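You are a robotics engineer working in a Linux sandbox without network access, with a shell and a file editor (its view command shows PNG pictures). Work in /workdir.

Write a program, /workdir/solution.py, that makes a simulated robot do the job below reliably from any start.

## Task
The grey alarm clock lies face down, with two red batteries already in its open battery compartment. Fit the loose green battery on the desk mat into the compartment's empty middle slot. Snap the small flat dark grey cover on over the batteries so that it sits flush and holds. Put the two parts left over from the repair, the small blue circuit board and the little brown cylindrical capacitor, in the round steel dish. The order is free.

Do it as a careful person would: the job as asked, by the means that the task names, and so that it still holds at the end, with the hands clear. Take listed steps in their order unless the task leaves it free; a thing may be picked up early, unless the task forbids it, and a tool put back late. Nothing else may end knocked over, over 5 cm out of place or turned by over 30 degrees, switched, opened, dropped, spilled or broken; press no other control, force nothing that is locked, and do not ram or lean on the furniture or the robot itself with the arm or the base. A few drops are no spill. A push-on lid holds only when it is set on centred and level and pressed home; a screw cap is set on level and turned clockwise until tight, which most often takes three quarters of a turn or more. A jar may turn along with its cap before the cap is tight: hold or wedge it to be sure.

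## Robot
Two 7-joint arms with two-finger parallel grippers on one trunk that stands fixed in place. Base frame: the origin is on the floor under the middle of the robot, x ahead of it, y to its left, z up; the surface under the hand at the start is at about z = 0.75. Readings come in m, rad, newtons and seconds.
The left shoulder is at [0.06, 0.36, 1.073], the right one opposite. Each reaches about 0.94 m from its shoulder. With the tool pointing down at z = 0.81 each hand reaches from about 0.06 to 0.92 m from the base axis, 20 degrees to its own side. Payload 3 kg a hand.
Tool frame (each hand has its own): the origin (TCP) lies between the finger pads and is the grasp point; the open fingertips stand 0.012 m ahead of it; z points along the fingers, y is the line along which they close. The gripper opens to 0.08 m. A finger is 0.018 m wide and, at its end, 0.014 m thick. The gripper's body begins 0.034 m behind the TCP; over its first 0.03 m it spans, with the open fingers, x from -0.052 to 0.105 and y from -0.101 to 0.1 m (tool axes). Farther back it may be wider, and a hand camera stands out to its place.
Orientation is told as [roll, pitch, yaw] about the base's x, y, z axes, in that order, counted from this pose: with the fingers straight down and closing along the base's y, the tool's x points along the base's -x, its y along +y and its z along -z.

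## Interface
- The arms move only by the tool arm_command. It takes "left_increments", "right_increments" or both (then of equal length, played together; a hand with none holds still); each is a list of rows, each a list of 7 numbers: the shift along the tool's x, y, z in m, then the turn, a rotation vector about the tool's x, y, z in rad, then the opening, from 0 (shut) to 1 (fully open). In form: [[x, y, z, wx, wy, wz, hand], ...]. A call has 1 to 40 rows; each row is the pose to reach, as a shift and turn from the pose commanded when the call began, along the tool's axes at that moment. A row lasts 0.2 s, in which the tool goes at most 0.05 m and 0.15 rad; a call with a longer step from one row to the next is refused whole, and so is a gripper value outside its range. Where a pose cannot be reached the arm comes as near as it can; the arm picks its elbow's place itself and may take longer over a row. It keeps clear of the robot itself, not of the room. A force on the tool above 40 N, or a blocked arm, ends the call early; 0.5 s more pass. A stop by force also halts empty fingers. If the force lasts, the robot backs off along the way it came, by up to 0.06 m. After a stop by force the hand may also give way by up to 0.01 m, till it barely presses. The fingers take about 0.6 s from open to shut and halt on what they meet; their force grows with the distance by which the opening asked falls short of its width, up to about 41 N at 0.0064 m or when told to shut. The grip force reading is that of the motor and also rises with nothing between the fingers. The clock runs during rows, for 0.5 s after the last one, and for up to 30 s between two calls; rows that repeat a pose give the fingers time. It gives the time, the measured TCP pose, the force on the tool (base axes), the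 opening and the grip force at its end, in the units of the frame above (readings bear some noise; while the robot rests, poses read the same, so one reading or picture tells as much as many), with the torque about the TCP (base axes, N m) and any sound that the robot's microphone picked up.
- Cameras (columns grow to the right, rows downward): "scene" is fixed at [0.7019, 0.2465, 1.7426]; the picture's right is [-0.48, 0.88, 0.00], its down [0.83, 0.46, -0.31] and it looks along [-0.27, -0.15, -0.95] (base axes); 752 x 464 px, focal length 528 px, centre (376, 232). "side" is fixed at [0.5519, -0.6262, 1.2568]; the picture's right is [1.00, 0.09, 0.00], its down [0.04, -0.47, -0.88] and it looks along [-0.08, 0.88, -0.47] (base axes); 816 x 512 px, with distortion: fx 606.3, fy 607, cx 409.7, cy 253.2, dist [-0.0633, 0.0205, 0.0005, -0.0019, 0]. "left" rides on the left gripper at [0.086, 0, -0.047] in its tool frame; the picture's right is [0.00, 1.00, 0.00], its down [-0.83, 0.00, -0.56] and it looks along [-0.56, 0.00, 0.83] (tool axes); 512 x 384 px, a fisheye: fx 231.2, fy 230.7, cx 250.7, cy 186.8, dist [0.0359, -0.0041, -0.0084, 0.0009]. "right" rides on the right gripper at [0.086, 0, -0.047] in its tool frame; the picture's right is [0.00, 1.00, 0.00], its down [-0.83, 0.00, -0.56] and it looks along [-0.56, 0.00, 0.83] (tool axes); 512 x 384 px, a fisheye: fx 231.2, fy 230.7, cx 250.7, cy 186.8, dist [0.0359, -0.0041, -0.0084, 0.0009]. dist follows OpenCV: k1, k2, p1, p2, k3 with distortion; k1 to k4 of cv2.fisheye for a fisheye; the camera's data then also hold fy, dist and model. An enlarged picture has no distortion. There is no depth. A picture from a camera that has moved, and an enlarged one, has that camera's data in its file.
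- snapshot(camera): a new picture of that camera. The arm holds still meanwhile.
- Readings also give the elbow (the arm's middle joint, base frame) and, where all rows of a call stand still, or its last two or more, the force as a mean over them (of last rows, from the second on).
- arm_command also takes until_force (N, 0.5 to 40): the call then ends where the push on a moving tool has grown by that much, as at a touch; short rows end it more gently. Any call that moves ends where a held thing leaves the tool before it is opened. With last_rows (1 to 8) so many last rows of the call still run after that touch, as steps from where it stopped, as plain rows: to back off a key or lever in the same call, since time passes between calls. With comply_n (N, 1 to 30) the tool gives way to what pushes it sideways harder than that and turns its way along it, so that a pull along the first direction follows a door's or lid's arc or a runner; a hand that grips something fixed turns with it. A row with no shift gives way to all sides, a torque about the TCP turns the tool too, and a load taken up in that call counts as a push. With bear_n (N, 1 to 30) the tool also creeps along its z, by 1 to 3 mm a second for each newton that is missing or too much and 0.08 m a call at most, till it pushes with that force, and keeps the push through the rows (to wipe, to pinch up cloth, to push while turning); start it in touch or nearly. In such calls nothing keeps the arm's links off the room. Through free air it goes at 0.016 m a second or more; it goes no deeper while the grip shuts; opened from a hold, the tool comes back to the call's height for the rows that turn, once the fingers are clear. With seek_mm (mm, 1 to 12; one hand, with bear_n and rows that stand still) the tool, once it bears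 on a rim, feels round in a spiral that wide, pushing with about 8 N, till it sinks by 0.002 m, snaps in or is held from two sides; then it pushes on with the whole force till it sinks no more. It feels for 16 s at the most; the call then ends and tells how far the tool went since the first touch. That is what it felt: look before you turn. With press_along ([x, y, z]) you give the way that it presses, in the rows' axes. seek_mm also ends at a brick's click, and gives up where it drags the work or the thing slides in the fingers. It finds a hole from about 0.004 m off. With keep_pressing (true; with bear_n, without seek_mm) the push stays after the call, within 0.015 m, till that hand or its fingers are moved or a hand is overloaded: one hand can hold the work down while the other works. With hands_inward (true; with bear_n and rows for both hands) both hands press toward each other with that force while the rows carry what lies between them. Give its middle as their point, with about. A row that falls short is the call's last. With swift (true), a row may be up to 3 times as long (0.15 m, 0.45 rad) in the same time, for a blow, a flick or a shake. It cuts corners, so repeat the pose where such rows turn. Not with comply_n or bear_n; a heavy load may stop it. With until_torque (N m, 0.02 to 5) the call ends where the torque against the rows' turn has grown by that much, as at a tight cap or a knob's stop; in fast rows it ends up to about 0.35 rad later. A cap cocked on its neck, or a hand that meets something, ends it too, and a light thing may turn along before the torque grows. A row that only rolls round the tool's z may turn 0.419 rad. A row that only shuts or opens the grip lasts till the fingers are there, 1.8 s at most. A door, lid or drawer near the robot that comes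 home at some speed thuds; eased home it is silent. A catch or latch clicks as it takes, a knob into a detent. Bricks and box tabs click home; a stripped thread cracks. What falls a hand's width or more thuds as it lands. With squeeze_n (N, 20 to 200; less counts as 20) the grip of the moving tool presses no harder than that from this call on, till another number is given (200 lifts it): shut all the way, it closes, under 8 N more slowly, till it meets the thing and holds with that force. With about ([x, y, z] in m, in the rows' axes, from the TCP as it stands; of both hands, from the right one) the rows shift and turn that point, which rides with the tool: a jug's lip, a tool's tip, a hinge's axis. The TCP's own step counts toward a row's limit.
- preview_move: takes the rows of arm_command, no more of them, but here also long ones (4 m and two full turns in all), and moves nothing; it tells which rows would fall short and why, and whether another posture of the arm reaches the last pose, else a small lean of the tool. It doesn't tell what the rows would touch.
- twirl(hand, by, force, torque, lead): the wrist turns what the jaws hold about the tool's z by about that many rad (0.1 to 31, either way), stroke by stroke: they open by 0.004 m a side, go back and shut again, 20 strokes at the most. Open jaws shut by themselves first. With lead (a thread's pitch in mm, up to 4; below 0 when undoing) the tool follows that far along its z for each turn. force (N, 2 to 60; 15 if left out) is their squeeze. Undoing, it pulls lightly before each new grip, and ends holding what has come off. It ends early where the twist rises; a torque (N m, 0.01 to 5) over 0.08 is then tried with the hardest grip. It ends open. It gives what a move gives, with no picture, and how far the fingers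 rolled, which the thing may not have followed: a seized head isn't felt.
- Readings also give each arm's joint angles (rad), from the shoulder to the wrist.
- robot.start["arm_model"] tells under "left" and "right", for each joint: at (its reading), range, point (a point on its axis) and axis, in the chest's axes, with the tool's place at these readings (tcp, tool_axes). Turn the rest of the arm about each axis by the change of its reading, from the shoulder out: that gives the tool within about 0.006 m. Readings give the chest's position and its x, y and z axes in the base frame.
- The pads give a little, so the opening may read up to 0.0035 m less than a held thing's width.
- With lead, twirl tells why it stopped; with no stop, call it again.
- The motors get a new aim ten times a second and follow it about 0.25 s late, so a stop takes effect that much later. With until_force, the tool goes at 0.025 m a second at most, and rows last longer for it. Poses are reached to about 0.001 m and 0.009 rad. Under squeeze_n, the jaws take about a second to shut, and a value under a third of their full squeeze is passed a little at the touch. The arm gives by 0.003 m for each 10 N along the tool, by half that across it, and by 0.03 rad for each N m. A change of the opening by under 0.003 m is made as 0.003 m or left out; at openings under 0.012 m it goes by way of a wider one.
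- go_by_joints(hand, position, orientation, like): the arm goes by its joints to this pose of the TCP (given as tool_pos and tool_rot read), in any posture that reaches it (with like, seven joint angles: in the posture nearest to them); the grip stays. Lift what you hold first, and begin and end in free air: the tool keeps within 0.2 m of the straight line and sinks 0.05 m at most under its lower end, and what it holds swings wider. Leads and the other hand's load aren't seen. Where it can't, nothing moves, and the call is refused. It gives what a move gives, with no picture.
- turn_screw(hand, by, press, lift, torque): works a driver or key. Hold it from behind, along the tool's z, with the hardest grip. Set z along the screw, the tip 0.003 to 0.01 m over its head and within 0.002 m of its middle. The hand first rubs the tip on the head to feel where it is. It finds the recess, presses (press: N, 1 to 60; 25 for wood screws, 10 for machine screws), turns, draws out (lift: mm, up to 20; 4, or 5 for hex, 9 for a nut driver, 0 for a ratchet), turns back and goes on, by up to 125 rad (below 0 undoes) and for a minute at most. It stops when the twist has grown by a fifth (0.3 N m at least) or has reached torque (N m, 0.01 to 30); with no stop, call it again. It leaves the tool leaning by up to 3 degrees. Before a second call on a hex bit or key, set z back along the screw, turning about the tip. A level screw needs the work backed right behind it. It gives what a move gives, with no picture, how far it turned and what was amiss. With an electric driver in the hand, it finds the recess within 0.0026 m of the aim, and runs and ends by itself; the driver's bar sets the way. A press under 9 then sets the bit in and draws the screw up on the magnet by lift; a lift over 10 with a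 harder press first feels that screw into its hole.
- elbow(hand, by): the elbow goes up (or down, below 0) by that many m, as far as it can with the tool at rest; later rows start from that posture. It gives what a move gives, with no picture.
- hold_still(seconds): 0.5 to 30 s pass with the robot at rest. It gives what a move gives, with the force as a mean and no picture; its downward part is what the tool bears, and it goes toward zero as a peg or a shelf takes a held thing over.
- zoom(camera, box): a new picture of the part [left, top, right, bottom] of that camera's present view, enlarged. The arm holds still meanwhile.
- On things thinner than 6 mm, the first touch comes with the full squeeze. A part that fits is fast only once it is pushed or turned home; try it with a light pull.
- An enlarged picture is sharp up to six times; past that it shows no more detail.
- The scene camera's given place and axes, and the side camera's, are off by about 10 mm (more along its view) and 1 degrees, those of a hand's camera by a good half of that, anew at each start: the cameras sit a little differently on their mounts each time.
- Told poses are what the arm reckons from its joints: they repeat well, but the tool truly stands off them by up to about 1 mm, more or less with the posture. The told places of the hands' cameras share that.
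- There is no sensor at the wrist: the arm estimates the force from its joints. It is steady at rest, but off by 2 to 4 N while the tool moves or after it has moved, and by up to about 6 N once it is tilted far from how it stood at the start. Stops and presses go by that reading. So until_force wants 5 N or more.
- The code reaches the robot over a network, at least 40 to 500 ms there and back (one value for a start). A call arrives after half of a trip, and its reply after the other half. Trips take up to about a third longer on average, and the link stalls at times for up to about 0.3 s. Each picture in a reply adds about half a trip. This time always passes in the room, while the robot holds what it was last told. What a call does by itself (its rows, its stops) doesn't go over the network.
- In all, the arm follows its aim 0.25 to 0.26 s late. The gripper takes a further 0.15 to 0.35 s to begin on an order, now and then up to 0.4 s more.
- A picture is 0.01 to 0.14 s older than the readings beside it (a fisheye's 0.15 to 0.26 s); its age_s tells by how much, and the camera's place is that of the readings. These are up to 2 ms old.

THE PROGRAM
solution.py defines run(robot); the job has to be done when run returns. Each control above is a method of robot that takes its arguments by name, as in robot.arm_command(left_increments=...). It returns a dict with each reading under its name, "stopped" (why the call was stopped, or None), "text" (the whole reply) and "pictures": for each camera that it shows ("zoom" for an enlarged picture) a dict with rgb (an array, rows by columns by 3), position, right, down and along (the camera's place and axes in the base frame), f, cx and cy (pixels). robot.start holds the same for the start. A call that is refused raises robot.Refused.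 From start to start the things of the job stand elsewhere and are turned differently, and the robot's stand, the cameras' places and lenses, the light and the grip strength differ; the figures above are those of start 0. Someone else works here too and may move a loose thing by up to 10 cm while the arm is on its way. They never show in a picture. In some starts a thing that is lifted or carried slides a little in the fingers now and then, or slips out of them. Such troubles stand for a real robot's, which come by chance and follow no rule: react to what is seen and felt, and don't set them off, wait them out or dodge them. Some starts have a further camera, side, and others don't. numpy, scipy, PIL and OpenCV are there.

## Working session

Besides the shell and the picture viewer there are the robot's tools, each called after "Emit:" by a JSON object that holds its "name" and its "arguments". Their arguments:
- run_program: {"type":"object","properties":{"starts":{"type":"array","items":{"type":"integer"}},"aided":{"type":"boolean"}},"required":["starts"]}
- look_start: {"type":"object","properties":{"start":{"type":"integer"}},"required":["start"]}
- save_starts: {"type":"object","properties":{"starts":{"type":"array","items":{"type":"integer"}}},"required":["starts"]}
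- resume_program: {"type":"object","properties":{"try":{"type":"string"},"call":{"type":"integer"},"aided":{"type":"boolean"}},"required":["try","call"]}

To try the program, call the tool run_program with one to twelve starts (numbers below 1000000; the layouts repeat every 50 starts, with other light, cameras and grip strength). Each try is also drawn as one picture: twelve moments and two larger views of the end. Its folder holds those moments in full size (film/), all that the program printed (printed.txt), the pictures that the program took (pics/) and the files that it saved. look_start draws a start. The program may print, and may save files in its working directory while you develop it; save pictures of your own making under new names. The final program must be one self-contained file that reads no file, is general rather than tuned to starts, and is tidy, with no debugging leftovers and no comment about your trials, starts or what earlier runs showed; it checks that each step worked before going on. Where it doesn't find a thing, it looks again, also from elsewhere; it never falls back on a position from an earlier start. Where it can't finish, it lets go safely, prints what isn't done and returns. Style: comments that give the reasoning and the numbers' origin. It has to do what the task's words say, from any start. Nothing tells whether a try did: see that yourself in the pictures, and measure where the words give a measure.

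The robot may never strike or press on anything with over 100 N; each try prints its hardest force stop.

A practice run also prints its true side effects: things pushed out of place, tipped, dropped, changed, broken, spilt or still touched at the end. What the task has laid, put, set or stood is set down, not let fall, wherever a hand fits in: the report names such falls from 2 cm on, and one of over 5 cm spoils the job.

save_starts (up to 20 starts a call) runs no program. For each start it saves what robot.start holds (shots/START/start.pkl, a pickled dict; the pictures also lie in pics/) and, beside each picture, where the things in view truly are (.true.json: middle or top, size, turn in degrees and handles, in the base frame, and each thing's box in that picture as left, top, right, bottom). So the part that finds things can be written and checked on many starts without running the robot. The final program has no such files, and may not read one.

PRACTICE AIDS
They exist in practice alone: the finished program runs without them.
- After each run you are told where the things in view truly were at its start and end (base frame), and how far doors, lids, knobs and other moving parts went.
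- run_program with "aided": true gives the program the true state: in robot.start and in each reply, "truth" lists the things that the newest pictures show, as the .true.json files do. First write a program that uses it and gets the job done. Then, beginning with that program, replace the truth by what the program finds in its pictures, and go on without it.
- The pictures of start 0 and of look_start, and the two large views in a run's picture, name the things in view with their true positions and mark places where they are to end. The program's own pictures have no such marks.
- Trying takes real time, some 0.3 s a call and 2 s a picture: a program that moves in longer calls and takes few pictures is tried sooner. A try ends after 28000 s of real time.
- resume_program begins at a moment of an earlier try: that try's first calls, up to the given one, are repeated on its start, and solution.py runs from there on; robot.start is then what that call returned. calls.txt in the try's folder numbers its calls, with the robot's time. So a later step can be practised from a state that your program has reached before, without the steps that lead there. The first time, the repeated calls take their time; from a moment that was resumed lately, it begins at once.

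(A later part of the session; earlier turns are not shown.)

```bash
cd /workdir; ls; ls src dev; wc -l src/*; cat dev/mk.sh; cat src/head.py src/core.py
```

```text
dev
pics
runs
shots
solution.py
src
start0
tmp
dev:
base.py
cal1.py
collect.py
ds.py
e1.py
e10.py
e11.py
e12.py
e13.py
e14.py
e15.py
e16.py
e17.py
e18.py
e2.py
e3.py
e4.py
e5.py
e6.py
e7.py
e8.py
e9.py
ev.py
ev2.py
geo.py
l.sh
lg.sh
logwrap.py
map.py
mk.sh
mkset.py
mont.py
pic.sh
summ.py
x_drop.py
x_lean.py
x_stereo.py
x_t1.py
x_t2.py

src:
core.py
head.py
job.py
see.py
  368 src/core.py
    8 src/head.py
  623 src/job.py
  265 src/see.py
 1264 total
#!/bin/sh
# mk.sh [dev] [extra file]
cd /workdir
if [ "$1" = dev ]; then cat src/head.py src/core.py src/see.py src/job.py $2 dev/logwrap.py > solution.py
else cat src/head.py src/core.py src/see.py src/job.py | grep -v '#dbg$' > solution.py; fi
python3 -c "import solution" && rm -rf __pycache__
"""Finish the repair of an alarm clock: leftover parts into the dish, the battery in, the cover on.

The right hand puts the circuit board and the capacitor in the dish; the left one fits the battery and the
cover. Everything is found in pictures from the hands' cameras, whose mounts are first measured on the mat's
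print, and heights are confirmed by touch. Each step ends with a check and is begun afresh if that fails.

Lengths are in metres, forces in newtons, and places in the robot's base frame.
"""
from collections import namedtuple
from contextlib import suppress
from itertools import combinations, product

import cv2
import numpy as np
from scipy.optimize import least_squares
from scipy.spatial.transform import Rotation

# ------------------------------------------------------------------------------------------------------------ Geometry

rad = np.radians
UP = np.array([0.0, 0.0, 1.0])

# The robot, from its data sheet and the joints in its arm model.
TIP = 0.012                # the fingertips stand this far ahead of the TCP
WRIST = 0.207              # and the wrist this far behind it
WRIST_REACH = 0.76         # from the shoulder, a little short of the stretched arm
TURN = rad(150)            # the wrist's range to either side, less a margin
STIFFNESS = 2200           # N/m with which the arm bears down when sent below a surface
FULL_OPENING = 0.08
SHOULDER = {"left": np.array([0.06, 0.36, 1.073]), "right": np.array([0.06, -0.36, 1.073])}
PARK = {"left": (0.45, 0.48, 1.05), "right": (0.36, -0.48, 1.08)}    # high, and out of the other arm's way

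# Heights: the mat lies 3 mm thick on the desk; nothing on it is taller than 43 mm, the jug beside it 133 mm.
MAT_Z = 0.753
CARRY_Z = MAT_Z + 0.051 + TIP    # low, so that what slips out has not far to fall
TRAVEL_Z = MAT_Z + 0.112         # the gripper's body, 34 mm above the TCP, clears the jug


def heading(angle):
    """Level unit vector at this angle from the base's x."""
    return np.array([np.cos(angle), np.sin(angle), 0.0])


def level_axes(yaw):
    """Rows: along the heading yaw, and a quarter turn anticlockwise from it."""
    return np.array([heading(yaw), heading(yaw + np.pi / 2)])


def wrap(angle, about=0.0, period=2 * np.pi):
    """The angle that is equal modulo period and lies nearest to about."""
    return about + (angle - about + period / 2) % period - period / 2


def at_height(point, z):
    return np.array([point[0], point[1], z])


def apart(one, other):
    """The level distance between two points."""
    return np.linalg.norm((one - other)[:2])


def tool_axes(yaw, pitch=0.0, roll=0.0):
    """The tool's axes as columns; with all angles zero the fingers point straight down."""
    return Rotation.from_euler("xyz", [roll, pitch, yaw]).as_matrix() @ np.diag([-1.0, 1.0, -1.0])


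# ------------------------------------------------------------------------------------------------------------ Pictures

class View:
    """An enlarged (hence undistorted) picture with the pose of its camera."""

    def __init__(self, rgb, position, axes, f, centre):
        self.rgb, self.position, self.axes, self.f, self.centre = rgb, position, axes, f, centre

    @classmethod
    def of(cls, picture):
        axes = np.stack([picture[k] for k in ("right", "down", "along")], axis=1)
        return cls(picture["rgb"], np.array(picture["position"]), Rotation.from_matrix(axes).as_matrix(),
                   picture["f"], np.array([picture["cx"], picture["cy"]]))

    def corrected(self, error):
        """The same picture, its camera shifted by error[:3] and turned by error[3:] in its own axes."""
        turn = Rotation.from_rotvec(error[3:]).as_matrix()
        return View(self.rgb, self.position + self.axes @ error[:3], self.axes @ turn, self.f, self.centre)

    def project(self, points):
        """The pixels at which these points appear."""
        local = (points - self.position) @ self.axes
        return self.centre + self.f * local[..., :2] / np.maximum(local[..., 2:], 1e-6)

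    def on_plane(self, pixels, z):
        """Where the rays of these pixels meet the level plane at height z."""
        flat = (np.asarray(pixels, float) - self.centre) / self.f
        rays = flat @ self.axes[:, :2].T + self.axes[:, 2]
        return self.position + rays * (z - self.position[2]) / rays[..., 2:]


class Plan:
    """A view redrawn to scale as from straight above, true for what lies at the centre's height.

    Columns run along the heading yaw and rows a quarter turn anticlockwise from it, so that angles
    in the plan are angles in the base frame less yaw.
    """

    def __init__(self, view, centre, reach, scale, yaw=0.0):
        self.centre, self.scale, self.yaw = np.array(centre, float), scale, yaw
        size = 2 * round(reach / scale) + 1
        self.middle = (size - 1) / 2
        grid = np.stack(np.meshgrid(np.arange(size), np.arange(size)), axis=-1)
        source = view.project(self.point(grid)).astype(np.float32)
        self.seen = ((source > 1) & (source < np.array(view.rgb.shape[1::-1]) - 2)).all(axis=-1)
        self.rgb = cv2.remap(view.rgb, source[..., 0], source[..., 1], cv2.INTER_LINEAR)

    def point(self, pixels):
        """The points in the base frame that these pixels of the plan stand for."""
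        offset = (np.asarray(pixels, float) - self.middle) * self.scale
        return self.centre + offset @ level_axes(self.yaw)


def colours(rgb):
    """Masks by the ratios of the channels, which shade and exposure leave alone.

    The mat has red/green 0.85 to 1.05 and blue/green 1.0 to 1.25; each limit lies between that and
    the palest look of the thing it is for.
    """
    r, g, b = np.moveaxis(cv2.GaussianBlur(rgb.astype(np.float32), (0, 0), 0.8) + 3, -1, 0)
    return {"green": (g > 1.3 * r) & (g > 1.1 * b),
            "blue": (b > 1.7 * r) & (b > 1.36 * g),
            "pale blue": (b > 1.42 * r) & (b > 1.25 * g),
            "brown": (r > 1.15 * g) & (r > 1.17 * b) & (r < 2.4 * g) & (b < 1.15 * g),
            "red": (r > 1.5 * g) & (r > 1.5 * b) & (r > 40),
            "deep red": (r > 2.4 * g) & (r > 2 * b),
            "gold": (r > 1.12 * b) & (g > 1.1 * b) & (r < 1.4 * g) & (r > 0.92 * g),
            "grey": (np.abs(np.log(r / g)) < 0.2) & (b > 0.85 * g) & (b < 1.4 * g)}


def white_balance(rgb):
    """Gains that take out a camera's colour cast, from the white lines on the dark mat."""
    ground = cv2.medianBlur(rgb, 15)
    lines = (rgb.mean(axis=2) > 1.8 * ground.mean(axis=2) + 10) & (rgb.max(axis=2) < 245) & (ground.max(axis=2) < 100)
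    if lines.sum() < 500:
        return np.ones(3)
    print_white = np.array([0.97, 1.0, 1.06])    # the print is slightly bluish
    return print_white / np.median(rgb[lines] / np.maximum(rgb[lines][:, 1:2], 1), axis=0)


def mat_matches(views, centre):
    """For each two views that share enough of the mat's print: their numbers, and its pixels in both."""
    sift, found = cv2.SIFT_create(1200), []
    for view in views:
        plan = Plan(view, centre, 0.11, 0.0004)
        # Coloured parts are left out: they stand above the mat, and the board is flat enough to pass for it.
        grey = cv2.blur(colours(plan.rgb)["grey"].astype(np.float32), (9, 9)) > 0.5
        inside = cv2.erode((plan.seen & grey).astype(np.uint8), np.ones((21, 21)))
        keys, marks = sift.detectAndCompute(cv2.cvtColor(plan.rgb, cv2.COLOR_RGB2GRAY), inside)
        found.append((plan.point(np.reshape([k.pt for k in keys], (-1, 2))), marks))
    for (i, (spots, marks)), (j, (other_spots, other_marks)) in combinations(enumerate(found), 2):
        if min(len(spots), len(other_spots)) < 12:
            continue
        near = np.linalg.norm(spots[:, None] - other_spots, axis=2) < 0.04    # well over what the mount can cause
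        best = cv2.BFMatcher().knnMatch(marks, other_marks, 2, near.astype(np.uint8))
        good = [m[0] for m in best if len(m) == 2 and m[0].distance < 0.7 * m[1].distance]
        if len(good) < 12:
            continue
        a, b = spots[[m.queryIdx for m in good]], other_spots[[m.trainIdx for m in good]]
        flat = np.flatnonzero(cv2.findHomography(a[:, :2], b[:, :2], cv2.RANSAC, 0.0004)[1])
        if len(flat) >= 12:
            flat = flat[::1 + len(flat) // 60]
            yield i, j, views[i].project(a[flat]), views[j].project(b[flat])


def mount_error(views, centre):
    """How a hand camera truly sits, from views of one patch of the mat; None if they do not agree.

    The told pose is off by several millimetres, more than the slot allows. The mat's print is flat,
    so with the right correction every feature of it falls on the same spot from every view.
    """
    pairs = list(mat_matches(views, centre))
    if len(pairs) < 2 * len(views) - 3:
        return None
    # Unknowns, each in units of its expected size: the mount (6 mm, 0.6 degrees), the mat's height
    # (2 mm), and for each view what the arm's own reckoning is off by (0.3 mm, 1 mrad).
    unit = np.r_[[0.006] * 3, [0.01] * 3, 0.002, ([3e-4] * 3 + [1e-3] * 3) * len(views)]

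    def gaps(unknowns):
        x = np.pad(unknowns, (0, len(unit) - len(unknowns))) * unit
        true = [v.corrected(x[:6]).corrected(e) for v, e in zip(views, x[7:].reshape(-1, 6))]
        return np.concatenate([true[j].project(true[i].on_plane(a, MAT_Z + x[6])) - b for i, j, a, b in pairs]).ravel()

    def misfit(unknowns, damping):
        pixels = gaps(unknowns)    # features are good to half a pixel; damping disarms wrong matches
        return np.r_[pixels / 0.5 / (1 + pixels ** 2) ** damping, unknowns]

    rough = least_squares(misfit, np.zeros(7), args=(0.25,)).x
    fine = least_squares(misfit, np.pad(rough, (0, len(unit) - 7)), args=(0.5,), max_nfev=40).x
    print('   fit', len(pairs), np.round(np.percentile(np.abs(gaps(fine)), [50, 75, 90]), 2), np.round((rough * unit[:7]) * 1000, 1), np.round((fine * unit)[:7] * 1000, 1), np.abs(fine[7:]).max().round(1))  #dbg
    return (fine * unit)[:6] if np.percentile(np.abs(gaps(fine)), 75) < 0.6 else None


# -------------------------------------------------------------------------------------------------------- Moving an arm

class Setback(Exception):
    """A step did not go as it should; it may be tried again."""


class Hand:
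    """One arm: moves given as poses in the base frame, and looks with its camera."""

    def __init__(self, robot, side):
        self.robot, self.side, self.reply = robot, side, robot.start
        self.pose = np.zeros(6)    # as commanded: position, yaw (not wrapped), pitch, roll
        self.pose = self.measured()
        self.opening = self.width
        self.lens = robot.start["pictures"][side]
        camera = View.of(self.lens)
        self.mount = self.axes.T @ (camera.position - self.pos), self.axes.T @ camera.axes
        self.error, self.gains = np.zeros(6), None    # the camera's true mount and its white balance
        self.sounds = ""           # what the microphone has picked up during this hand's moves

    pos = property(lambda self: self.pose[:3].copy())
    yaw = property(lambda self: self.pose[3])
    axes = property(lambda self: tool_axes(*self.pose[3:]))
    width = property(lambda self: self.reply[self.side + "_width"])
    force = property(lambda self: np.array(self.reply[self.side + "_ft_force"]))
    tip_z = property(lambda self: self.measured()[2] - TIP)

    def measured(self):
        """The pose in the latest readings, in the form of the commanded one."""
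        roll, pitch, yaw = self.reply[self.side + "_tool_rot"]
        return np.r_[self.reply[self.side + "_tool_pos"], wrap(yaw, self.yaw), pitch, roll]

    def bearing(self, point):
        """The heading from the shoulder to the point."""
        offset = point - SHOULDER[self.side]
        return np.arctan2(offset[1], offset[0])

    def easy_yaw(self, point):
        """The middle of the wrist's range, which spans 164 degrees to either side of it."""
        return self.bearing(point) + rad(-45 if self.side == "left" else 45)

    def in_line(self, yaw, point):
        """This yaw or its opposite, whichever is the lesser turn that the wrist allows over the point."""
        return wrap(yaw, np.clip(self.yaw, *(self.easy_yaw(point) + rad([-60, 60]))), np.pi)

    def order(self, control, **arguments):
        """Call one of the robot's controls; a refusal is a setback like any other."""
        try:
            return getattr(self.robot, control)(**arguments)
        except self.robot.Refused as refusal:
            raise Setback(f"{control} was refused: {refusal}") from None

    def follow(self, goal, opening=None, step=0.04, hold=0, **options):
        """Go from the commanded pose to goal; False if a force or a slip ended the move.

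        Seen from above it is the wrist that goes straight, for then all the way lies within the arm's reach.
        """
        def lean(pose):
            return np.r_[WRIST * tool_axes(*pose[3:])[:2, 2], 0, 0, 0, 0]

        if opening is not None:
            self.opening = opening
        way = goal - self.pose    # cut into rows within their limits of 0.05 m and 0.15 rad
        count = int(max(1, np.ceil(np.linalg.norm(way[:3]) / step), np.ceil(np.abs(way[3:]).sum() / 0.14)))
        path = np.linspace(self.pose - lean(self.pose), goal - lean(goal), count + 1)
        poses = [pose + lean(pose) for pose in path[1:]] + [goal] * hold
        for first in range(0, len(poses), 20):    # 20 rows turn by under half a turn
            part, axes = poses[first:first + 20], self.axes
            rows = [np.r_[axes.T @ (p[:3] - self.pos),
                          Rotation.from_matrix(axes.T @ tool_axes(*p[3:])).as_rotvec(),
                          min(1.0, self.opening / FULL_OPENING)].tolist() for p in part]
            self.reply = self.order("arm_command", **{self.side + "_increments": rows}, **options)
            self.pose = part[-1]
            self.sounds += str(self.reply.get("heard", ""))
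            if self.reply["stopped"]:
                self.pose = self.measured()
                return False
        return True

    def move(self, pos, yaw=None, pitch=0.0, roll=0.0, **options):
        """A move through free air. It starts from the measured pose, so errors do not add up."""
        goal = np.r_[pos, self.yaw if yaw is None else yaw, pitch, roll]
        self.pose = self.measured()
        if not self.follow(goal, **options):
            raise Setback(self.reply["stopped"])

    def settle(self, pos, yaw, pitch=0.0, roll=0.0, **options):
        """A move ends up to 1 mm off; going there a second time takes that out."""
        self.move(pos, yaw, pitch, roll, **options)
        self.move(pos, yaw, pitch, roll)
        if np.linalg.norm(self.measured()[:3] - pos) > 0.003:
            raise Setback("a place is out of the arm's reach")

    def rise(self, z, **options):
        """Straight up till the TCP is at z, unless it is higher already."""
        pose = self.measured()
        if pose[2] < z - 0.002:
            self.move(at_height(pose, z), *pose[3:], **options)

    def park(self):
        """Clear the desk for the other hand."""
        if apart(self.pos, PARK[self.side]) > 0.01:
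            self.rise(TRAVEL_Z)
            self.move(np.array(PARK[self.side]), 0.0)

    def untwist(self):
        """At a joint's limit the arm may roll its upper arm or forearm over, and then lacks reach; undo that."""
        first, now = (np.array(reply[self.side + "_joint angles"]) for reply in (self.robot.start, self.reply))
        if np.abs(now - first)[[2, 4]].max() > rad(75):
            self.park()
            self.reply = self.order("go_by_joints", hand=self.side, position=list(PARK[self.side]),
                                    orientation=[0, 0, 0], like=first.tolist())
            self.pose = np.r_[PARK[self.side], 0, 0, 0]

    def set_opening(self, opening):
        """Five rows, a second, cover the gripper's delay and its travel."""
        self.follow(self.pose, opening, hold=4)

    def touch(self, z, beyond=0.007):
        """Go down till the tool bears on something, which is expected with the TCP at z.

        Rows of 2 mm keep the push under about 10 N. A stop well above z may be the drift of the force
        reading, so it counts only when it comes again at the same height.
        """
        goal, earlier = np.r_[at_height(self.pos, z - beyond), self.pose[3:]], np.inf
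        while not self.follow(goal, step=0.002, until_force=5):
            if self.pos[2] < z + 0.002 or earlier - self.pos[2] < 0.001:
                break
            earlier = self.pos[2]
        return self.measured()[2]

    def picture(self, point, radius):
        """An enlarged picture of all within radius of the point; the fisheye draws angles as distances."""
        pose = self.measured()
        axes = tool_axes(*pose[3:])
        camera = View(None, pose[:3] + axes @ self.mount[0], axes @ self.mount[1], 0, 0).corrected(self.error)
        local = (point - camera.position) @ camera.axes
        off_axis = np.hypot(*local[:2])
        middle = (np.array([self.lens["cx"], self.lens["cy"]])
                  + self.lens["f"] * np.arctan2(off_axis, local[2]) * local[:2] / max(off_axis, 1e-9))
        size = np.array(self.lens["rgb"].shape[1::-1])
        half = min(self.lens["f"] * np.arctan2(radius, np.linalg.norm(local)), size.min() / 2 - 2)
        middle = np.clip(middle, half + 1, size - half - 1)
        reply = self.order("zoom", camera=self.side, box=np.r_[middle - half, middle + half].tolist())
        view = View.of(reply["pictures"]["zoom"]).corrected(self.error)
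        if self.gains is None:
            self.gains = white_balance(view.rgb)
        view.rgb = np.clip(np.rint(view.rgb * self.gains), 0, 255).astype(np.uint8)
        return view

    def look(self, point, distance, radius, yaw, pitch=rad(16)):
        """Bring the camera over the point, as near to this yaw as the arm allows, and take a picture.

        The point lies 18 degrees off the lens's axis, on the side away from the fingers, which leaves
        them out of the picture; a pitch of 16 degrees then looks straight down on it.
        """
        sight = self.mount[0] + distance * self.mount[1] @ [0, -np.sin(rad(18)), np.cos(rad(18))]

        def strain(turn):
            wrist = point - tool_axes(turn, pitch) @ (sight + WRIST * UP)
            return max(0.0, np.linalg.norm(wrist - SHOULDER[self.side]) - WRIST_REACH), abs(turn - yaw)

        easy = self.easy_yaw(point)
        yaw = min([np.clip(yaw, easy - TURN, easy + TURN), *np.linspace(easy - TURN, easy + TURN, 31)], key=strain)
        pos = point - tool_axes(yaw, pitch) @ sight
        self.rise(min(pos[2], TRAVEL_Z))
        self.move(pos, yaw, pitch, hold=1)
        return self.picture(point, radius)

    def calibration_views(self, spot):
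        """Six views of a spot: half a turn in all shows the sideways error, tilts and distances the rest."""
        stations = ((-90, 16, 0.15, (0.02, 0)), (-45, -12, 0.17, (0, 0)), (0, 16, 0.15, (-0.02, 0.02)),
                    (0, 30, 0.27, (0, 0)), (45, -12, 0.17, (0, 0)), (90, 16, 0.15, (0, -0.02)))
        middle = (2 * self.bearing(spot) + self.easy_yaw(spot)) / 3
        return [self.look(spot + [*shift, 0], distance, 0.085, middle + rad(turn), rad(pitch))
                for turn, pitch, distance, shift in stations]
```

```bash
cd /workdir; cat src/see.py
```

```text
# ---------------------------------------------------------------------------------------------------- Finding things

# The things, as measured in close-up pictures and by touch.
RIM_Z = MAT_Z + 0.039          # the clock's back, round the compartment
DISH_Z = MAT_Z + 0.042         # the dish's rim
DISH_FLOOR_Z = MAT_Z + 0.014
DISH_RADIUS = 0.074
OPENING_SIZE = (0.052, 0.0348)
COVER_SIZE = (0.057, 0.040)
BOARD_SIZE = (0.0425, 0.032)
CAPACITOR_SIZE = (0.025, 0.012)    # without its wires
BATTERY_SIZE = (0.0445, 0.0105)
SLEEVE = 0.0345                # a battery's coloured part; the gold band and the nub follow it
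SLEEVE_OFFSET = 0.0046         # from the middle of that part to the middle of the battery

Thing = namedtuple("Thing", "pos yaw score")
Patch = namedtuple("Patch", "pos yaw length width fill")

# Each find_... yields the matches within reach of a centre, from a plan with scale metres to the pixel.
# Their limits on shape leave about a fifth of play round the true sizes, for glints and stripes.


def disc(size, scale):
    """A round kernel that is this many metres across in a plan."""
    return cv2.getStructuringElement(cv2.MORPH_ELLIPSE, (2 * round(size / scale / 2) + 1,) * 2)


def patches(plan, mask, gap):
    """Rectangles round a mask's parts that are wholly in view, specks removed and glints up to gap bridged."""
    inside = cv2.erode(plan.seen.astype(np.uint8), np.ones((5, 5)), borderValue=0)
    mask = cv2.morphologyEx((mask & plan.seen).astype(np.uint8), cv2.MORPH_OPEN, disc(0.0011, plan.scale))
    joined = cv2.morphologyEx(mask, cv2.MORPH_CLOSE, disc(gap, plan.scale))
    for contour in cv2.findContours(joined, cv2.RETR_EXTERNAL, cv2.CHAIN_APPROX_SIMPLE)[0]:
        middle, sides, angle = cv2.minAreaRect(contour)
        if min(sides) > 1 and inside[contour[:, 0, 1], contour[:, 0, 0]].all():
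            yield Patch(plan.point(middle), plan.yaw + rad(angle + 90 * (sides[1] > sides[0])),
                        (max(sides) + 1) * plan.scale, (min(sides) + 1) * plan.scale,
                        cv2.contourArea(contour) / np.prod(sides))


def cut_out(view, pos, yaw, along, across):
    """The picture within these ranges (metres from pos, along the heading yaw and across it)."""
    plan = Plan(view, pos, np.abs([along, across]).max(), 0.0004, yaw)
    (left, right), (top, bottom) = np.round(plan.middle + np.sort([along, across]) / plan.scale).astype(int)
    return plan.rgb[top:bottom + 1, left:right + 1]


def gold_heading(view, patch):
    """The heading of a battery's plus end and how much of the band there is gold."""
    ends = [patch.yaw, patch.yaw + np.pi]
    band = (patch.length / 2 + 0.002, patch.length / 2 + 0.006)
    gold = [colours(cut_out(view, patch.pos, end, band, (-0.003, 0.003)))["gold"].mean() for end in ends]
    return ends[int(np.argmax(gold))], max(gold)


def likeness(size, true_size):
    """1 for the true size, less otherwise. What lies up on the clock looks up to a third larger."""
    return float(np.exp(-abs(np.log(size / true_size)))) if 0.85 < size / true_size < 1.42 else 0.0


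def nearer(view, pos, zoom):
    """Where a thing is that looks larger than life by this factor in a plan at the height of pos.

    Sizes are measured to about 3 %, so a little more than life says nothing.
    """
    return view.position + (np.array(pos) - view.position) / (zoom if zoom > 1.05 else 1.0)


def find_battery(view, centre, reach, scale):
    """A long green sleeve with a gold band beyond one end; its heading is that of this end, the plus."""
    plan = Plan(view, centre + BATTERY_SIZE[1] / 2 * UP, reach, scale)
    for patch in patches(plan, colours(plan.rgb)["green"], 0.004):
        if likeness(patch.length, SLEEVE) and 0.17 < patch.width / patch.length < 0.42:
            yaw, gold = gold_heading(view, patch)
            if gold > 0.25:
                pos = nearer(view, patch.pos, patch.length / SLEEVE) + SLEEVE_OFFSET * heading(yaw)
                yield Thing(pos, yaw, likeness(patch.length, SLEEVE))


def find_board(view, centre, reach, scale):
    """A well filled blue rectangle of the board's size."""
    plan = Plan(view, at_height(centre, MAT_Z + 0.002), reach, scale)
    masks = colours(plan.rgb)
    # In glare it is hardly bluer than the mat. Its underside is all green, the clock's own board only half.
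    for shade, trust in (("blue", 1.0), ("pale blue", 0.9), ("green", 0.85)):
        for patch in patches(plan, masks[shade], 0.004):
            score = likeness(patch.length, BOARD_SIZE[0]) * likeness(patch.width, BOARD_SIZE[1])
            if score and patch.fill > 0.6:
                yield Thing(nearer(view, patch.pos, patch.length / BOARD_SIZE[0]), patch.yaw, score * trust)


def find_capacitor(view, centre, reach, scale):
    """A brown body of the capacitor's length with a white stripe along it."""
    length, width = CAPACITOR_SIZE
    plan = Plan(view, at_height(centre, MAT_Z + width / 2), reach, scale)
    for patch in patches(plan, colours(plan.rgb)["brown"], 0.008):
        if not (likeness(patch.length, length) and 0.14 < patch.width / patch.length < 0.8):
            continue
        # Its white stripe may hide the brown on one side, which is then the brighter side.
        edge = patch.width / 2
        sides = [np.median(cut_out(view, patch.pos, patch.yaw + turn, (-0.01, 0.01), (edge, edge + 0.002)))
                 for turn in (0, np.pi)]
        hidden = max(0.0, width - patch.width) * np.sign(sides[0] - sides[1])
        pos = patch.pos + hidden / 2 * heading(patch.yaw + np.pi / 2)
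        body = cut_out(view, pos, patch.yaw, (-0.01, 0.01), (-0.0045, 0.0045))
        brown = colours(body)["brown"]
        if brown.mean() < 0.2:
            continue
        filled = (brown | (body.min(axis=2) > 1.8 * np.median(body[brown][:, 1]))).mean()
        # It lies on the mat or on steel, unlike the brown of the desk or the fringe of a red lead.
        around = colours(cut_out(view, pos, patch.yaw, (-0.025, 0.025), (-0.018, 0.018)))
        score = likeness(patch.length, length) * filled * min(1.0, around["grey"].mean() / 0.8)
        if filled > 0.75 and score > 0.5 and around["deep red"].mean() < 0.04:
            yield Thing(nearer(view, pos, patch.length / length), patch.yaw, score)


def slopes(plan, blur, limit):
    """Change of the log brightness per blur width, squashed to under 1 so that white lines count no more than rims."""
    shade = cv2.GaussianBlur(np.log(plan.rgb.mean(axis=2, dtype=np.float32) + 8), (0, 0), blur / plan.scale)
    inside = cv2.erode(plan.seen.astype(np.uint8), disc(6 * blur, plan.scale))
    steps = np.array(np.gradient(shade)[::-1]) * (blur / plan.scale)
    return steps / (np.hypot(*steps) + limit) * inside


def find_dish(view, centre, reach, scale):
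    """Spun steel: its edges run round the middle at the rim, its glints straight out from it on the floor."""
    scale = max(scale, 0.001)
    x, y = np.meshgrid(*[np.arange(-0.08, 0.0801, scale)] * 2)
    radius, doubled = np.hypot(x, y), 2 * np.arctan2(y, x)

    def roundness(z, inner, outer, limit):
        plan = Plan(view, at_height(centre, z), reach + DISH_RADIUS, scale)
        dx, dy = slopes(plan, 0.0015, limit)
        band = (inner < radius) & (radius < outer)
        return plan, (cv2.filter2D(dx * dx - dy * dy, -1, band * np.cos(doubled) / band.sum())
                      + cv2.filter2D(2 * dx * dy, -1, band * np.sin(doubled) / band.sum()))

    plan, rim = roundness(DISH_Z, DISH_RADIUS - 0.002, DISH_RADIUS + 0.002, 0.02)
    floor = -roundness(DISH_FLOOR_Z, 0.008, 0.045, 0.003)[1]
    # The rim counts double, since parts in the dish hide some of the floor.
    _, best, _, place = cv2.minMaxLoc(np.cbrt(np.maximum(rim, 0) ** 2 * np.maximum(floor, 0)))
    yield Thing(plan.point(place), 0.0, best)


def best_rectangle(view, centre, size, reach, scale, yaws, rate):
    """The pose within reach of centre at which a rectangle of this size rates best.

    rate gets, for every place, the mean brightening outwards over each of the four sides and the
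    mean unevenness inside.
    """
    best = Thing(centre, 0.0, -np.inf)
    length, width = np.array(size) / scale
    for yaw in yaws:
        plan = Plan(view, centre, reach + size[0] / 2 + 0.003, scale, yaw)
        along, across = slopes(plan, max(1.2 * scale, 0.0003), 0.03)
        ends, flanks = cv2.blur(along, (1, int(0.9 * width) | 1)), cv2.blur(across, (int(0.9 * length) | 1, 1))
        rough = cv2.blur(np.hypot(along, across), (int(0.8 * length) | 1, int(0.8 * width) | 1))
        span = 2 * round(reach / scale) + 1

        def shifted(image, x, y):
            return cv2.getRectSubPix(image.astype(np.float32), (span, span), (plan.middle + x, plan.middle + y))

        sides = np.array([shifted(ends, length / 2, 0), -shifted(ends, -length / 2, 0),
                          shifted(flanks, 0, width / 2), -shifted(flanks, 0, -width / 2)])
        _, score, _, place = cv2.minMaxLoc(rate(sides, shifted(rough, 0, 0)))
        if score > best.score:
            best = Thing(plan.point(np.array(place) + plan.middle - (span - 1) / 2), yaw, score)
    return best


def cover_drawing(along, across, blur):
    """The cover's lines at these places, those across it positive and those along it negative."""
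    def line(off, on, length):
        return np.exp(-0.5 * (off / blur) ** 2) * (np.abs(on) < length / 2)

    # As measured in a close-up: a tab 10 by 6 mm at one end, five ribs 3 mm apart toward the other.
    length, width = COVER_SIZE
    outline = line(np.abs(along) - length / 2, across, width) - line(np.abs(across) - width / 2, along, length)
    tab = line(along - 0.022, across, 0.010) - line(np.abs(across) - 0.005, along - 0.025, 0.006)
    ribs = sum(line(along + 0.0085 + 0.003 * k, across, 0.016) for k in range(5))
    return outline + tab + 0.4 * ribs


def find_cover(view, centre, reach, scale):
    """By its lines, for on the clock it is grey on grey; its heading is that of the end with the tab."""
    scale = max(scale, 0.0003)

    def best(spot, reach, blur, yaws, zooms):
        step = max(1, int(0.8 * blur / scale))
        plan = Plan(view, spot, reach + 0.036 * max(zooms), scale)
        dx, dy = slopes(plan, scale, 0.01)
        dark_grey = colours(plan.rgb)["grey"] & (plan.rgb.max(axis=2) < 235) & plan.seen
        # Doubling an edge's angle makes both sides of a line count alike.
        cos, sin, foreign = (cv2.GaussianBlur(part.astype(np.float32), (0, 0), 0.8 * blur / scale)[::step, ::step]
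                             for part in (dx * dx - dy * dy, 2 * dx * dy, ~dark_grey))
        clutter = cos ** 2 + sin ** 2 + 0.1 * foreign + 1e-4
        half = round(0.036 * max(zooms) / scale / step)
        grid = np.array(np.meshgrid(*[np.arange(-half, half + 1) * scale * step] * 2), np.float32)
        for yaw, zoom in product(yaws, zooms):
            along, across = np.tensordot(level_axes(yaw)[:, :2] / zoom, grid, 1)
            inside = (np.abs(along) < COVER_SIZE[0] / 2 + blur) & (np.abs(across) < COVER_SIZE[1] / 2 + blur)
            drawing = cover_drawing(along, across, blur) * inside
            match, total = (cv2.matchTemplate(image.astype(np.float32), kernel.astype(np.float32), cv2.TM_CCORR)
                            for image, kernel in ((cos * np.cos(2 * yaw) + sin * np.sin(2 * yaw), drawing),
                                                  (clutter, inside)))
            _, score, _, place = cv2.minMaxLoc(match / np.sqrt(total) / np.linalg.norm(drawing))
            yield score, tuple(plan.point((np.array(place) + half) * step)), yaw, zoom

    # From coarse to fine. It may lie anywhere from the mat up to the clock's back, where it looks larger.
    most = (view.position[2] - MAT_Z) / (view.position[2] - RIM_Z)
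    _, spot, yaw, zoom = max(best(at_height(centre, MAT_Z + 0.003), reach, 0.0015, rad(np.arange(0, 360, 6)),
                                  np.linspace(1, most, 1 + round((most - 1) / 0.06))))
    _, spot, yaw, zoom = max(best(spot, 0.004, max(scale, 0.0006), yaw + rad([-4, -2, 0, 2, 4, 177, 180, 183]),
                                  zoom + np.linspace(-0.045, 0.045, 7)))
    score, spot, yaw, zoom = max(best(spot, 0.002, max(scale, 0.0004), yaw + rad(np.linspace(-1.5, 1.5, 7)),
                                      zoom + np.linspace(-0.008, 0.008, 3)))
    yield Thing(nearer(view, spot, zoom), yaw, score)


def find_leaning_cover(view, centre, facing, tilt):
    """The cover where it leans with its face toward the heading facing: the view is turned till that lies level."""
    turn = Rotation.from_rotvec(-tilt * heading(facing + np.pi / 2)).as_matrix()
    level = View(view.rgb, centre + turn @ (view.position - centre), turn @ view.axes, view.f, view.centre)
    cover = next(find_cover(level, centre, 0.04, 0.0004))
    print('   lean', round(np.degrees(tilt)), np.round(centre + turn.T @ (cover.pos - centre), 4), round(np.degrees(cover.yaw)), round(cover.score, 2))  #dbg
    return cover._replace(pos=centre + turn.T @ (cover.pos - centre))


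def find_compartment(view, centre, reach, scale):
    """The opening round two red batteries; its heading is from their gold ends to the middle spring."""
    plan = Plan(view, at_height(centre, RIM_Z - 0.006), reach, scale)
    reds = [patch for patch in patches(plan, colours(plan.rgb)["red"], 0.0035)
            if 0.8 < patch.length / SLEEVE < 1.2 and 0.005 < patch.width < 0.014]
    for one, other in combinations(reds, 2):    # side by side, two slots of 11.5 mm apart
        turn = wrap(other.yaw - one.yaw, period=np.pi)
        between = other.pos - one.pos
        if abs(turn) < rad(12) and abs(np.linalg.norm(between) - 0.023) < 0.005 \
                and abs(between @ heading(one.yaw)) < 0.005:
            yaw = max((gold_heading(view, red) for red in (one, other)), key=lambda end: end[1])[0]
            yaw = wrap(one.yaw + turn / 2, yaw + np.pi, np.pi)
            middle = at_height((one.pos + other.pos) / 2 - 0.004 * heading(yaw), RIM_Z)
            # The red ones lie loosely, so the exact pose comes from the rim, which is lighter than the well.
            yield best_rectangle(view, middle, OPENING_SIZE, 0.003, scale, yaw + rad(np.arange(-7, 7.1, 0.5)),
                                 lambda sides, rough: sides.mean(axis=0))


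def raised_points(view, other, centre, least):
    """Points on all that stands at least this high above the mat, by the parallax between two level views."""
    base, scale = (other.position - view.position)[:2], 0.0005
    plans = [Plan(v, at_height(centre, MAT_Z), 0.095, scale, np.arctan2(base[1], base[0])) for v in (view, other)]
    greys = [16 * np.sqrt(cv2.cvtColor(plan.rgb, cv2.COLOR_RGB2GRAY), dtype=np.float32) for plan in plans]
    # The plans may be off by 2 mm across the baseline, which would lift the printed lines that run along it.
    window = cv2.createHanningWindow(greys[0].shape, cv2.CV_32F)
    off = np.clip(cv2.phaseCorrelate(greys[0] * window, greys[1] * window)[0][1], -4, 4)
    greys[1] = cv2.warpAffine(greys[1], np.array([[1, 0, 0], [0, 1, -off]]), greys[1].shape)
    matcher = cv2.StereoSGBM_create(-3, 32, 7, P1=200, P2=2000, disp12MaxDiff=1, preFilterCap=31, uniquenessRatio=5,
                                    speckleWindowSize=200, speckleRange=1, mode=cv2.STEREO_SGBM_MODE_HH)
    shift = matcher.compute(*np.uint8(greys)) / 16 * scale
    share = shift / (shift + np.linalg.norm(base))    # of the way from the mat up to the camera
    high = (share * (view.position[2] - MAT_Z) > least) & plans[0].seen & plans[1].seen
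    pixels = 2 * np.argwhere(cv2.morphologyEx(high.astype(np.uint8), cv2.MORPH_OPEN, disc(0.005, scale))[::2, ::2])
    ground = plans[0].point(pixels[:, ::-1])
    return ground + (view.position - ground) * share[pixels[:, 0], pixels[:, 1], None]
```

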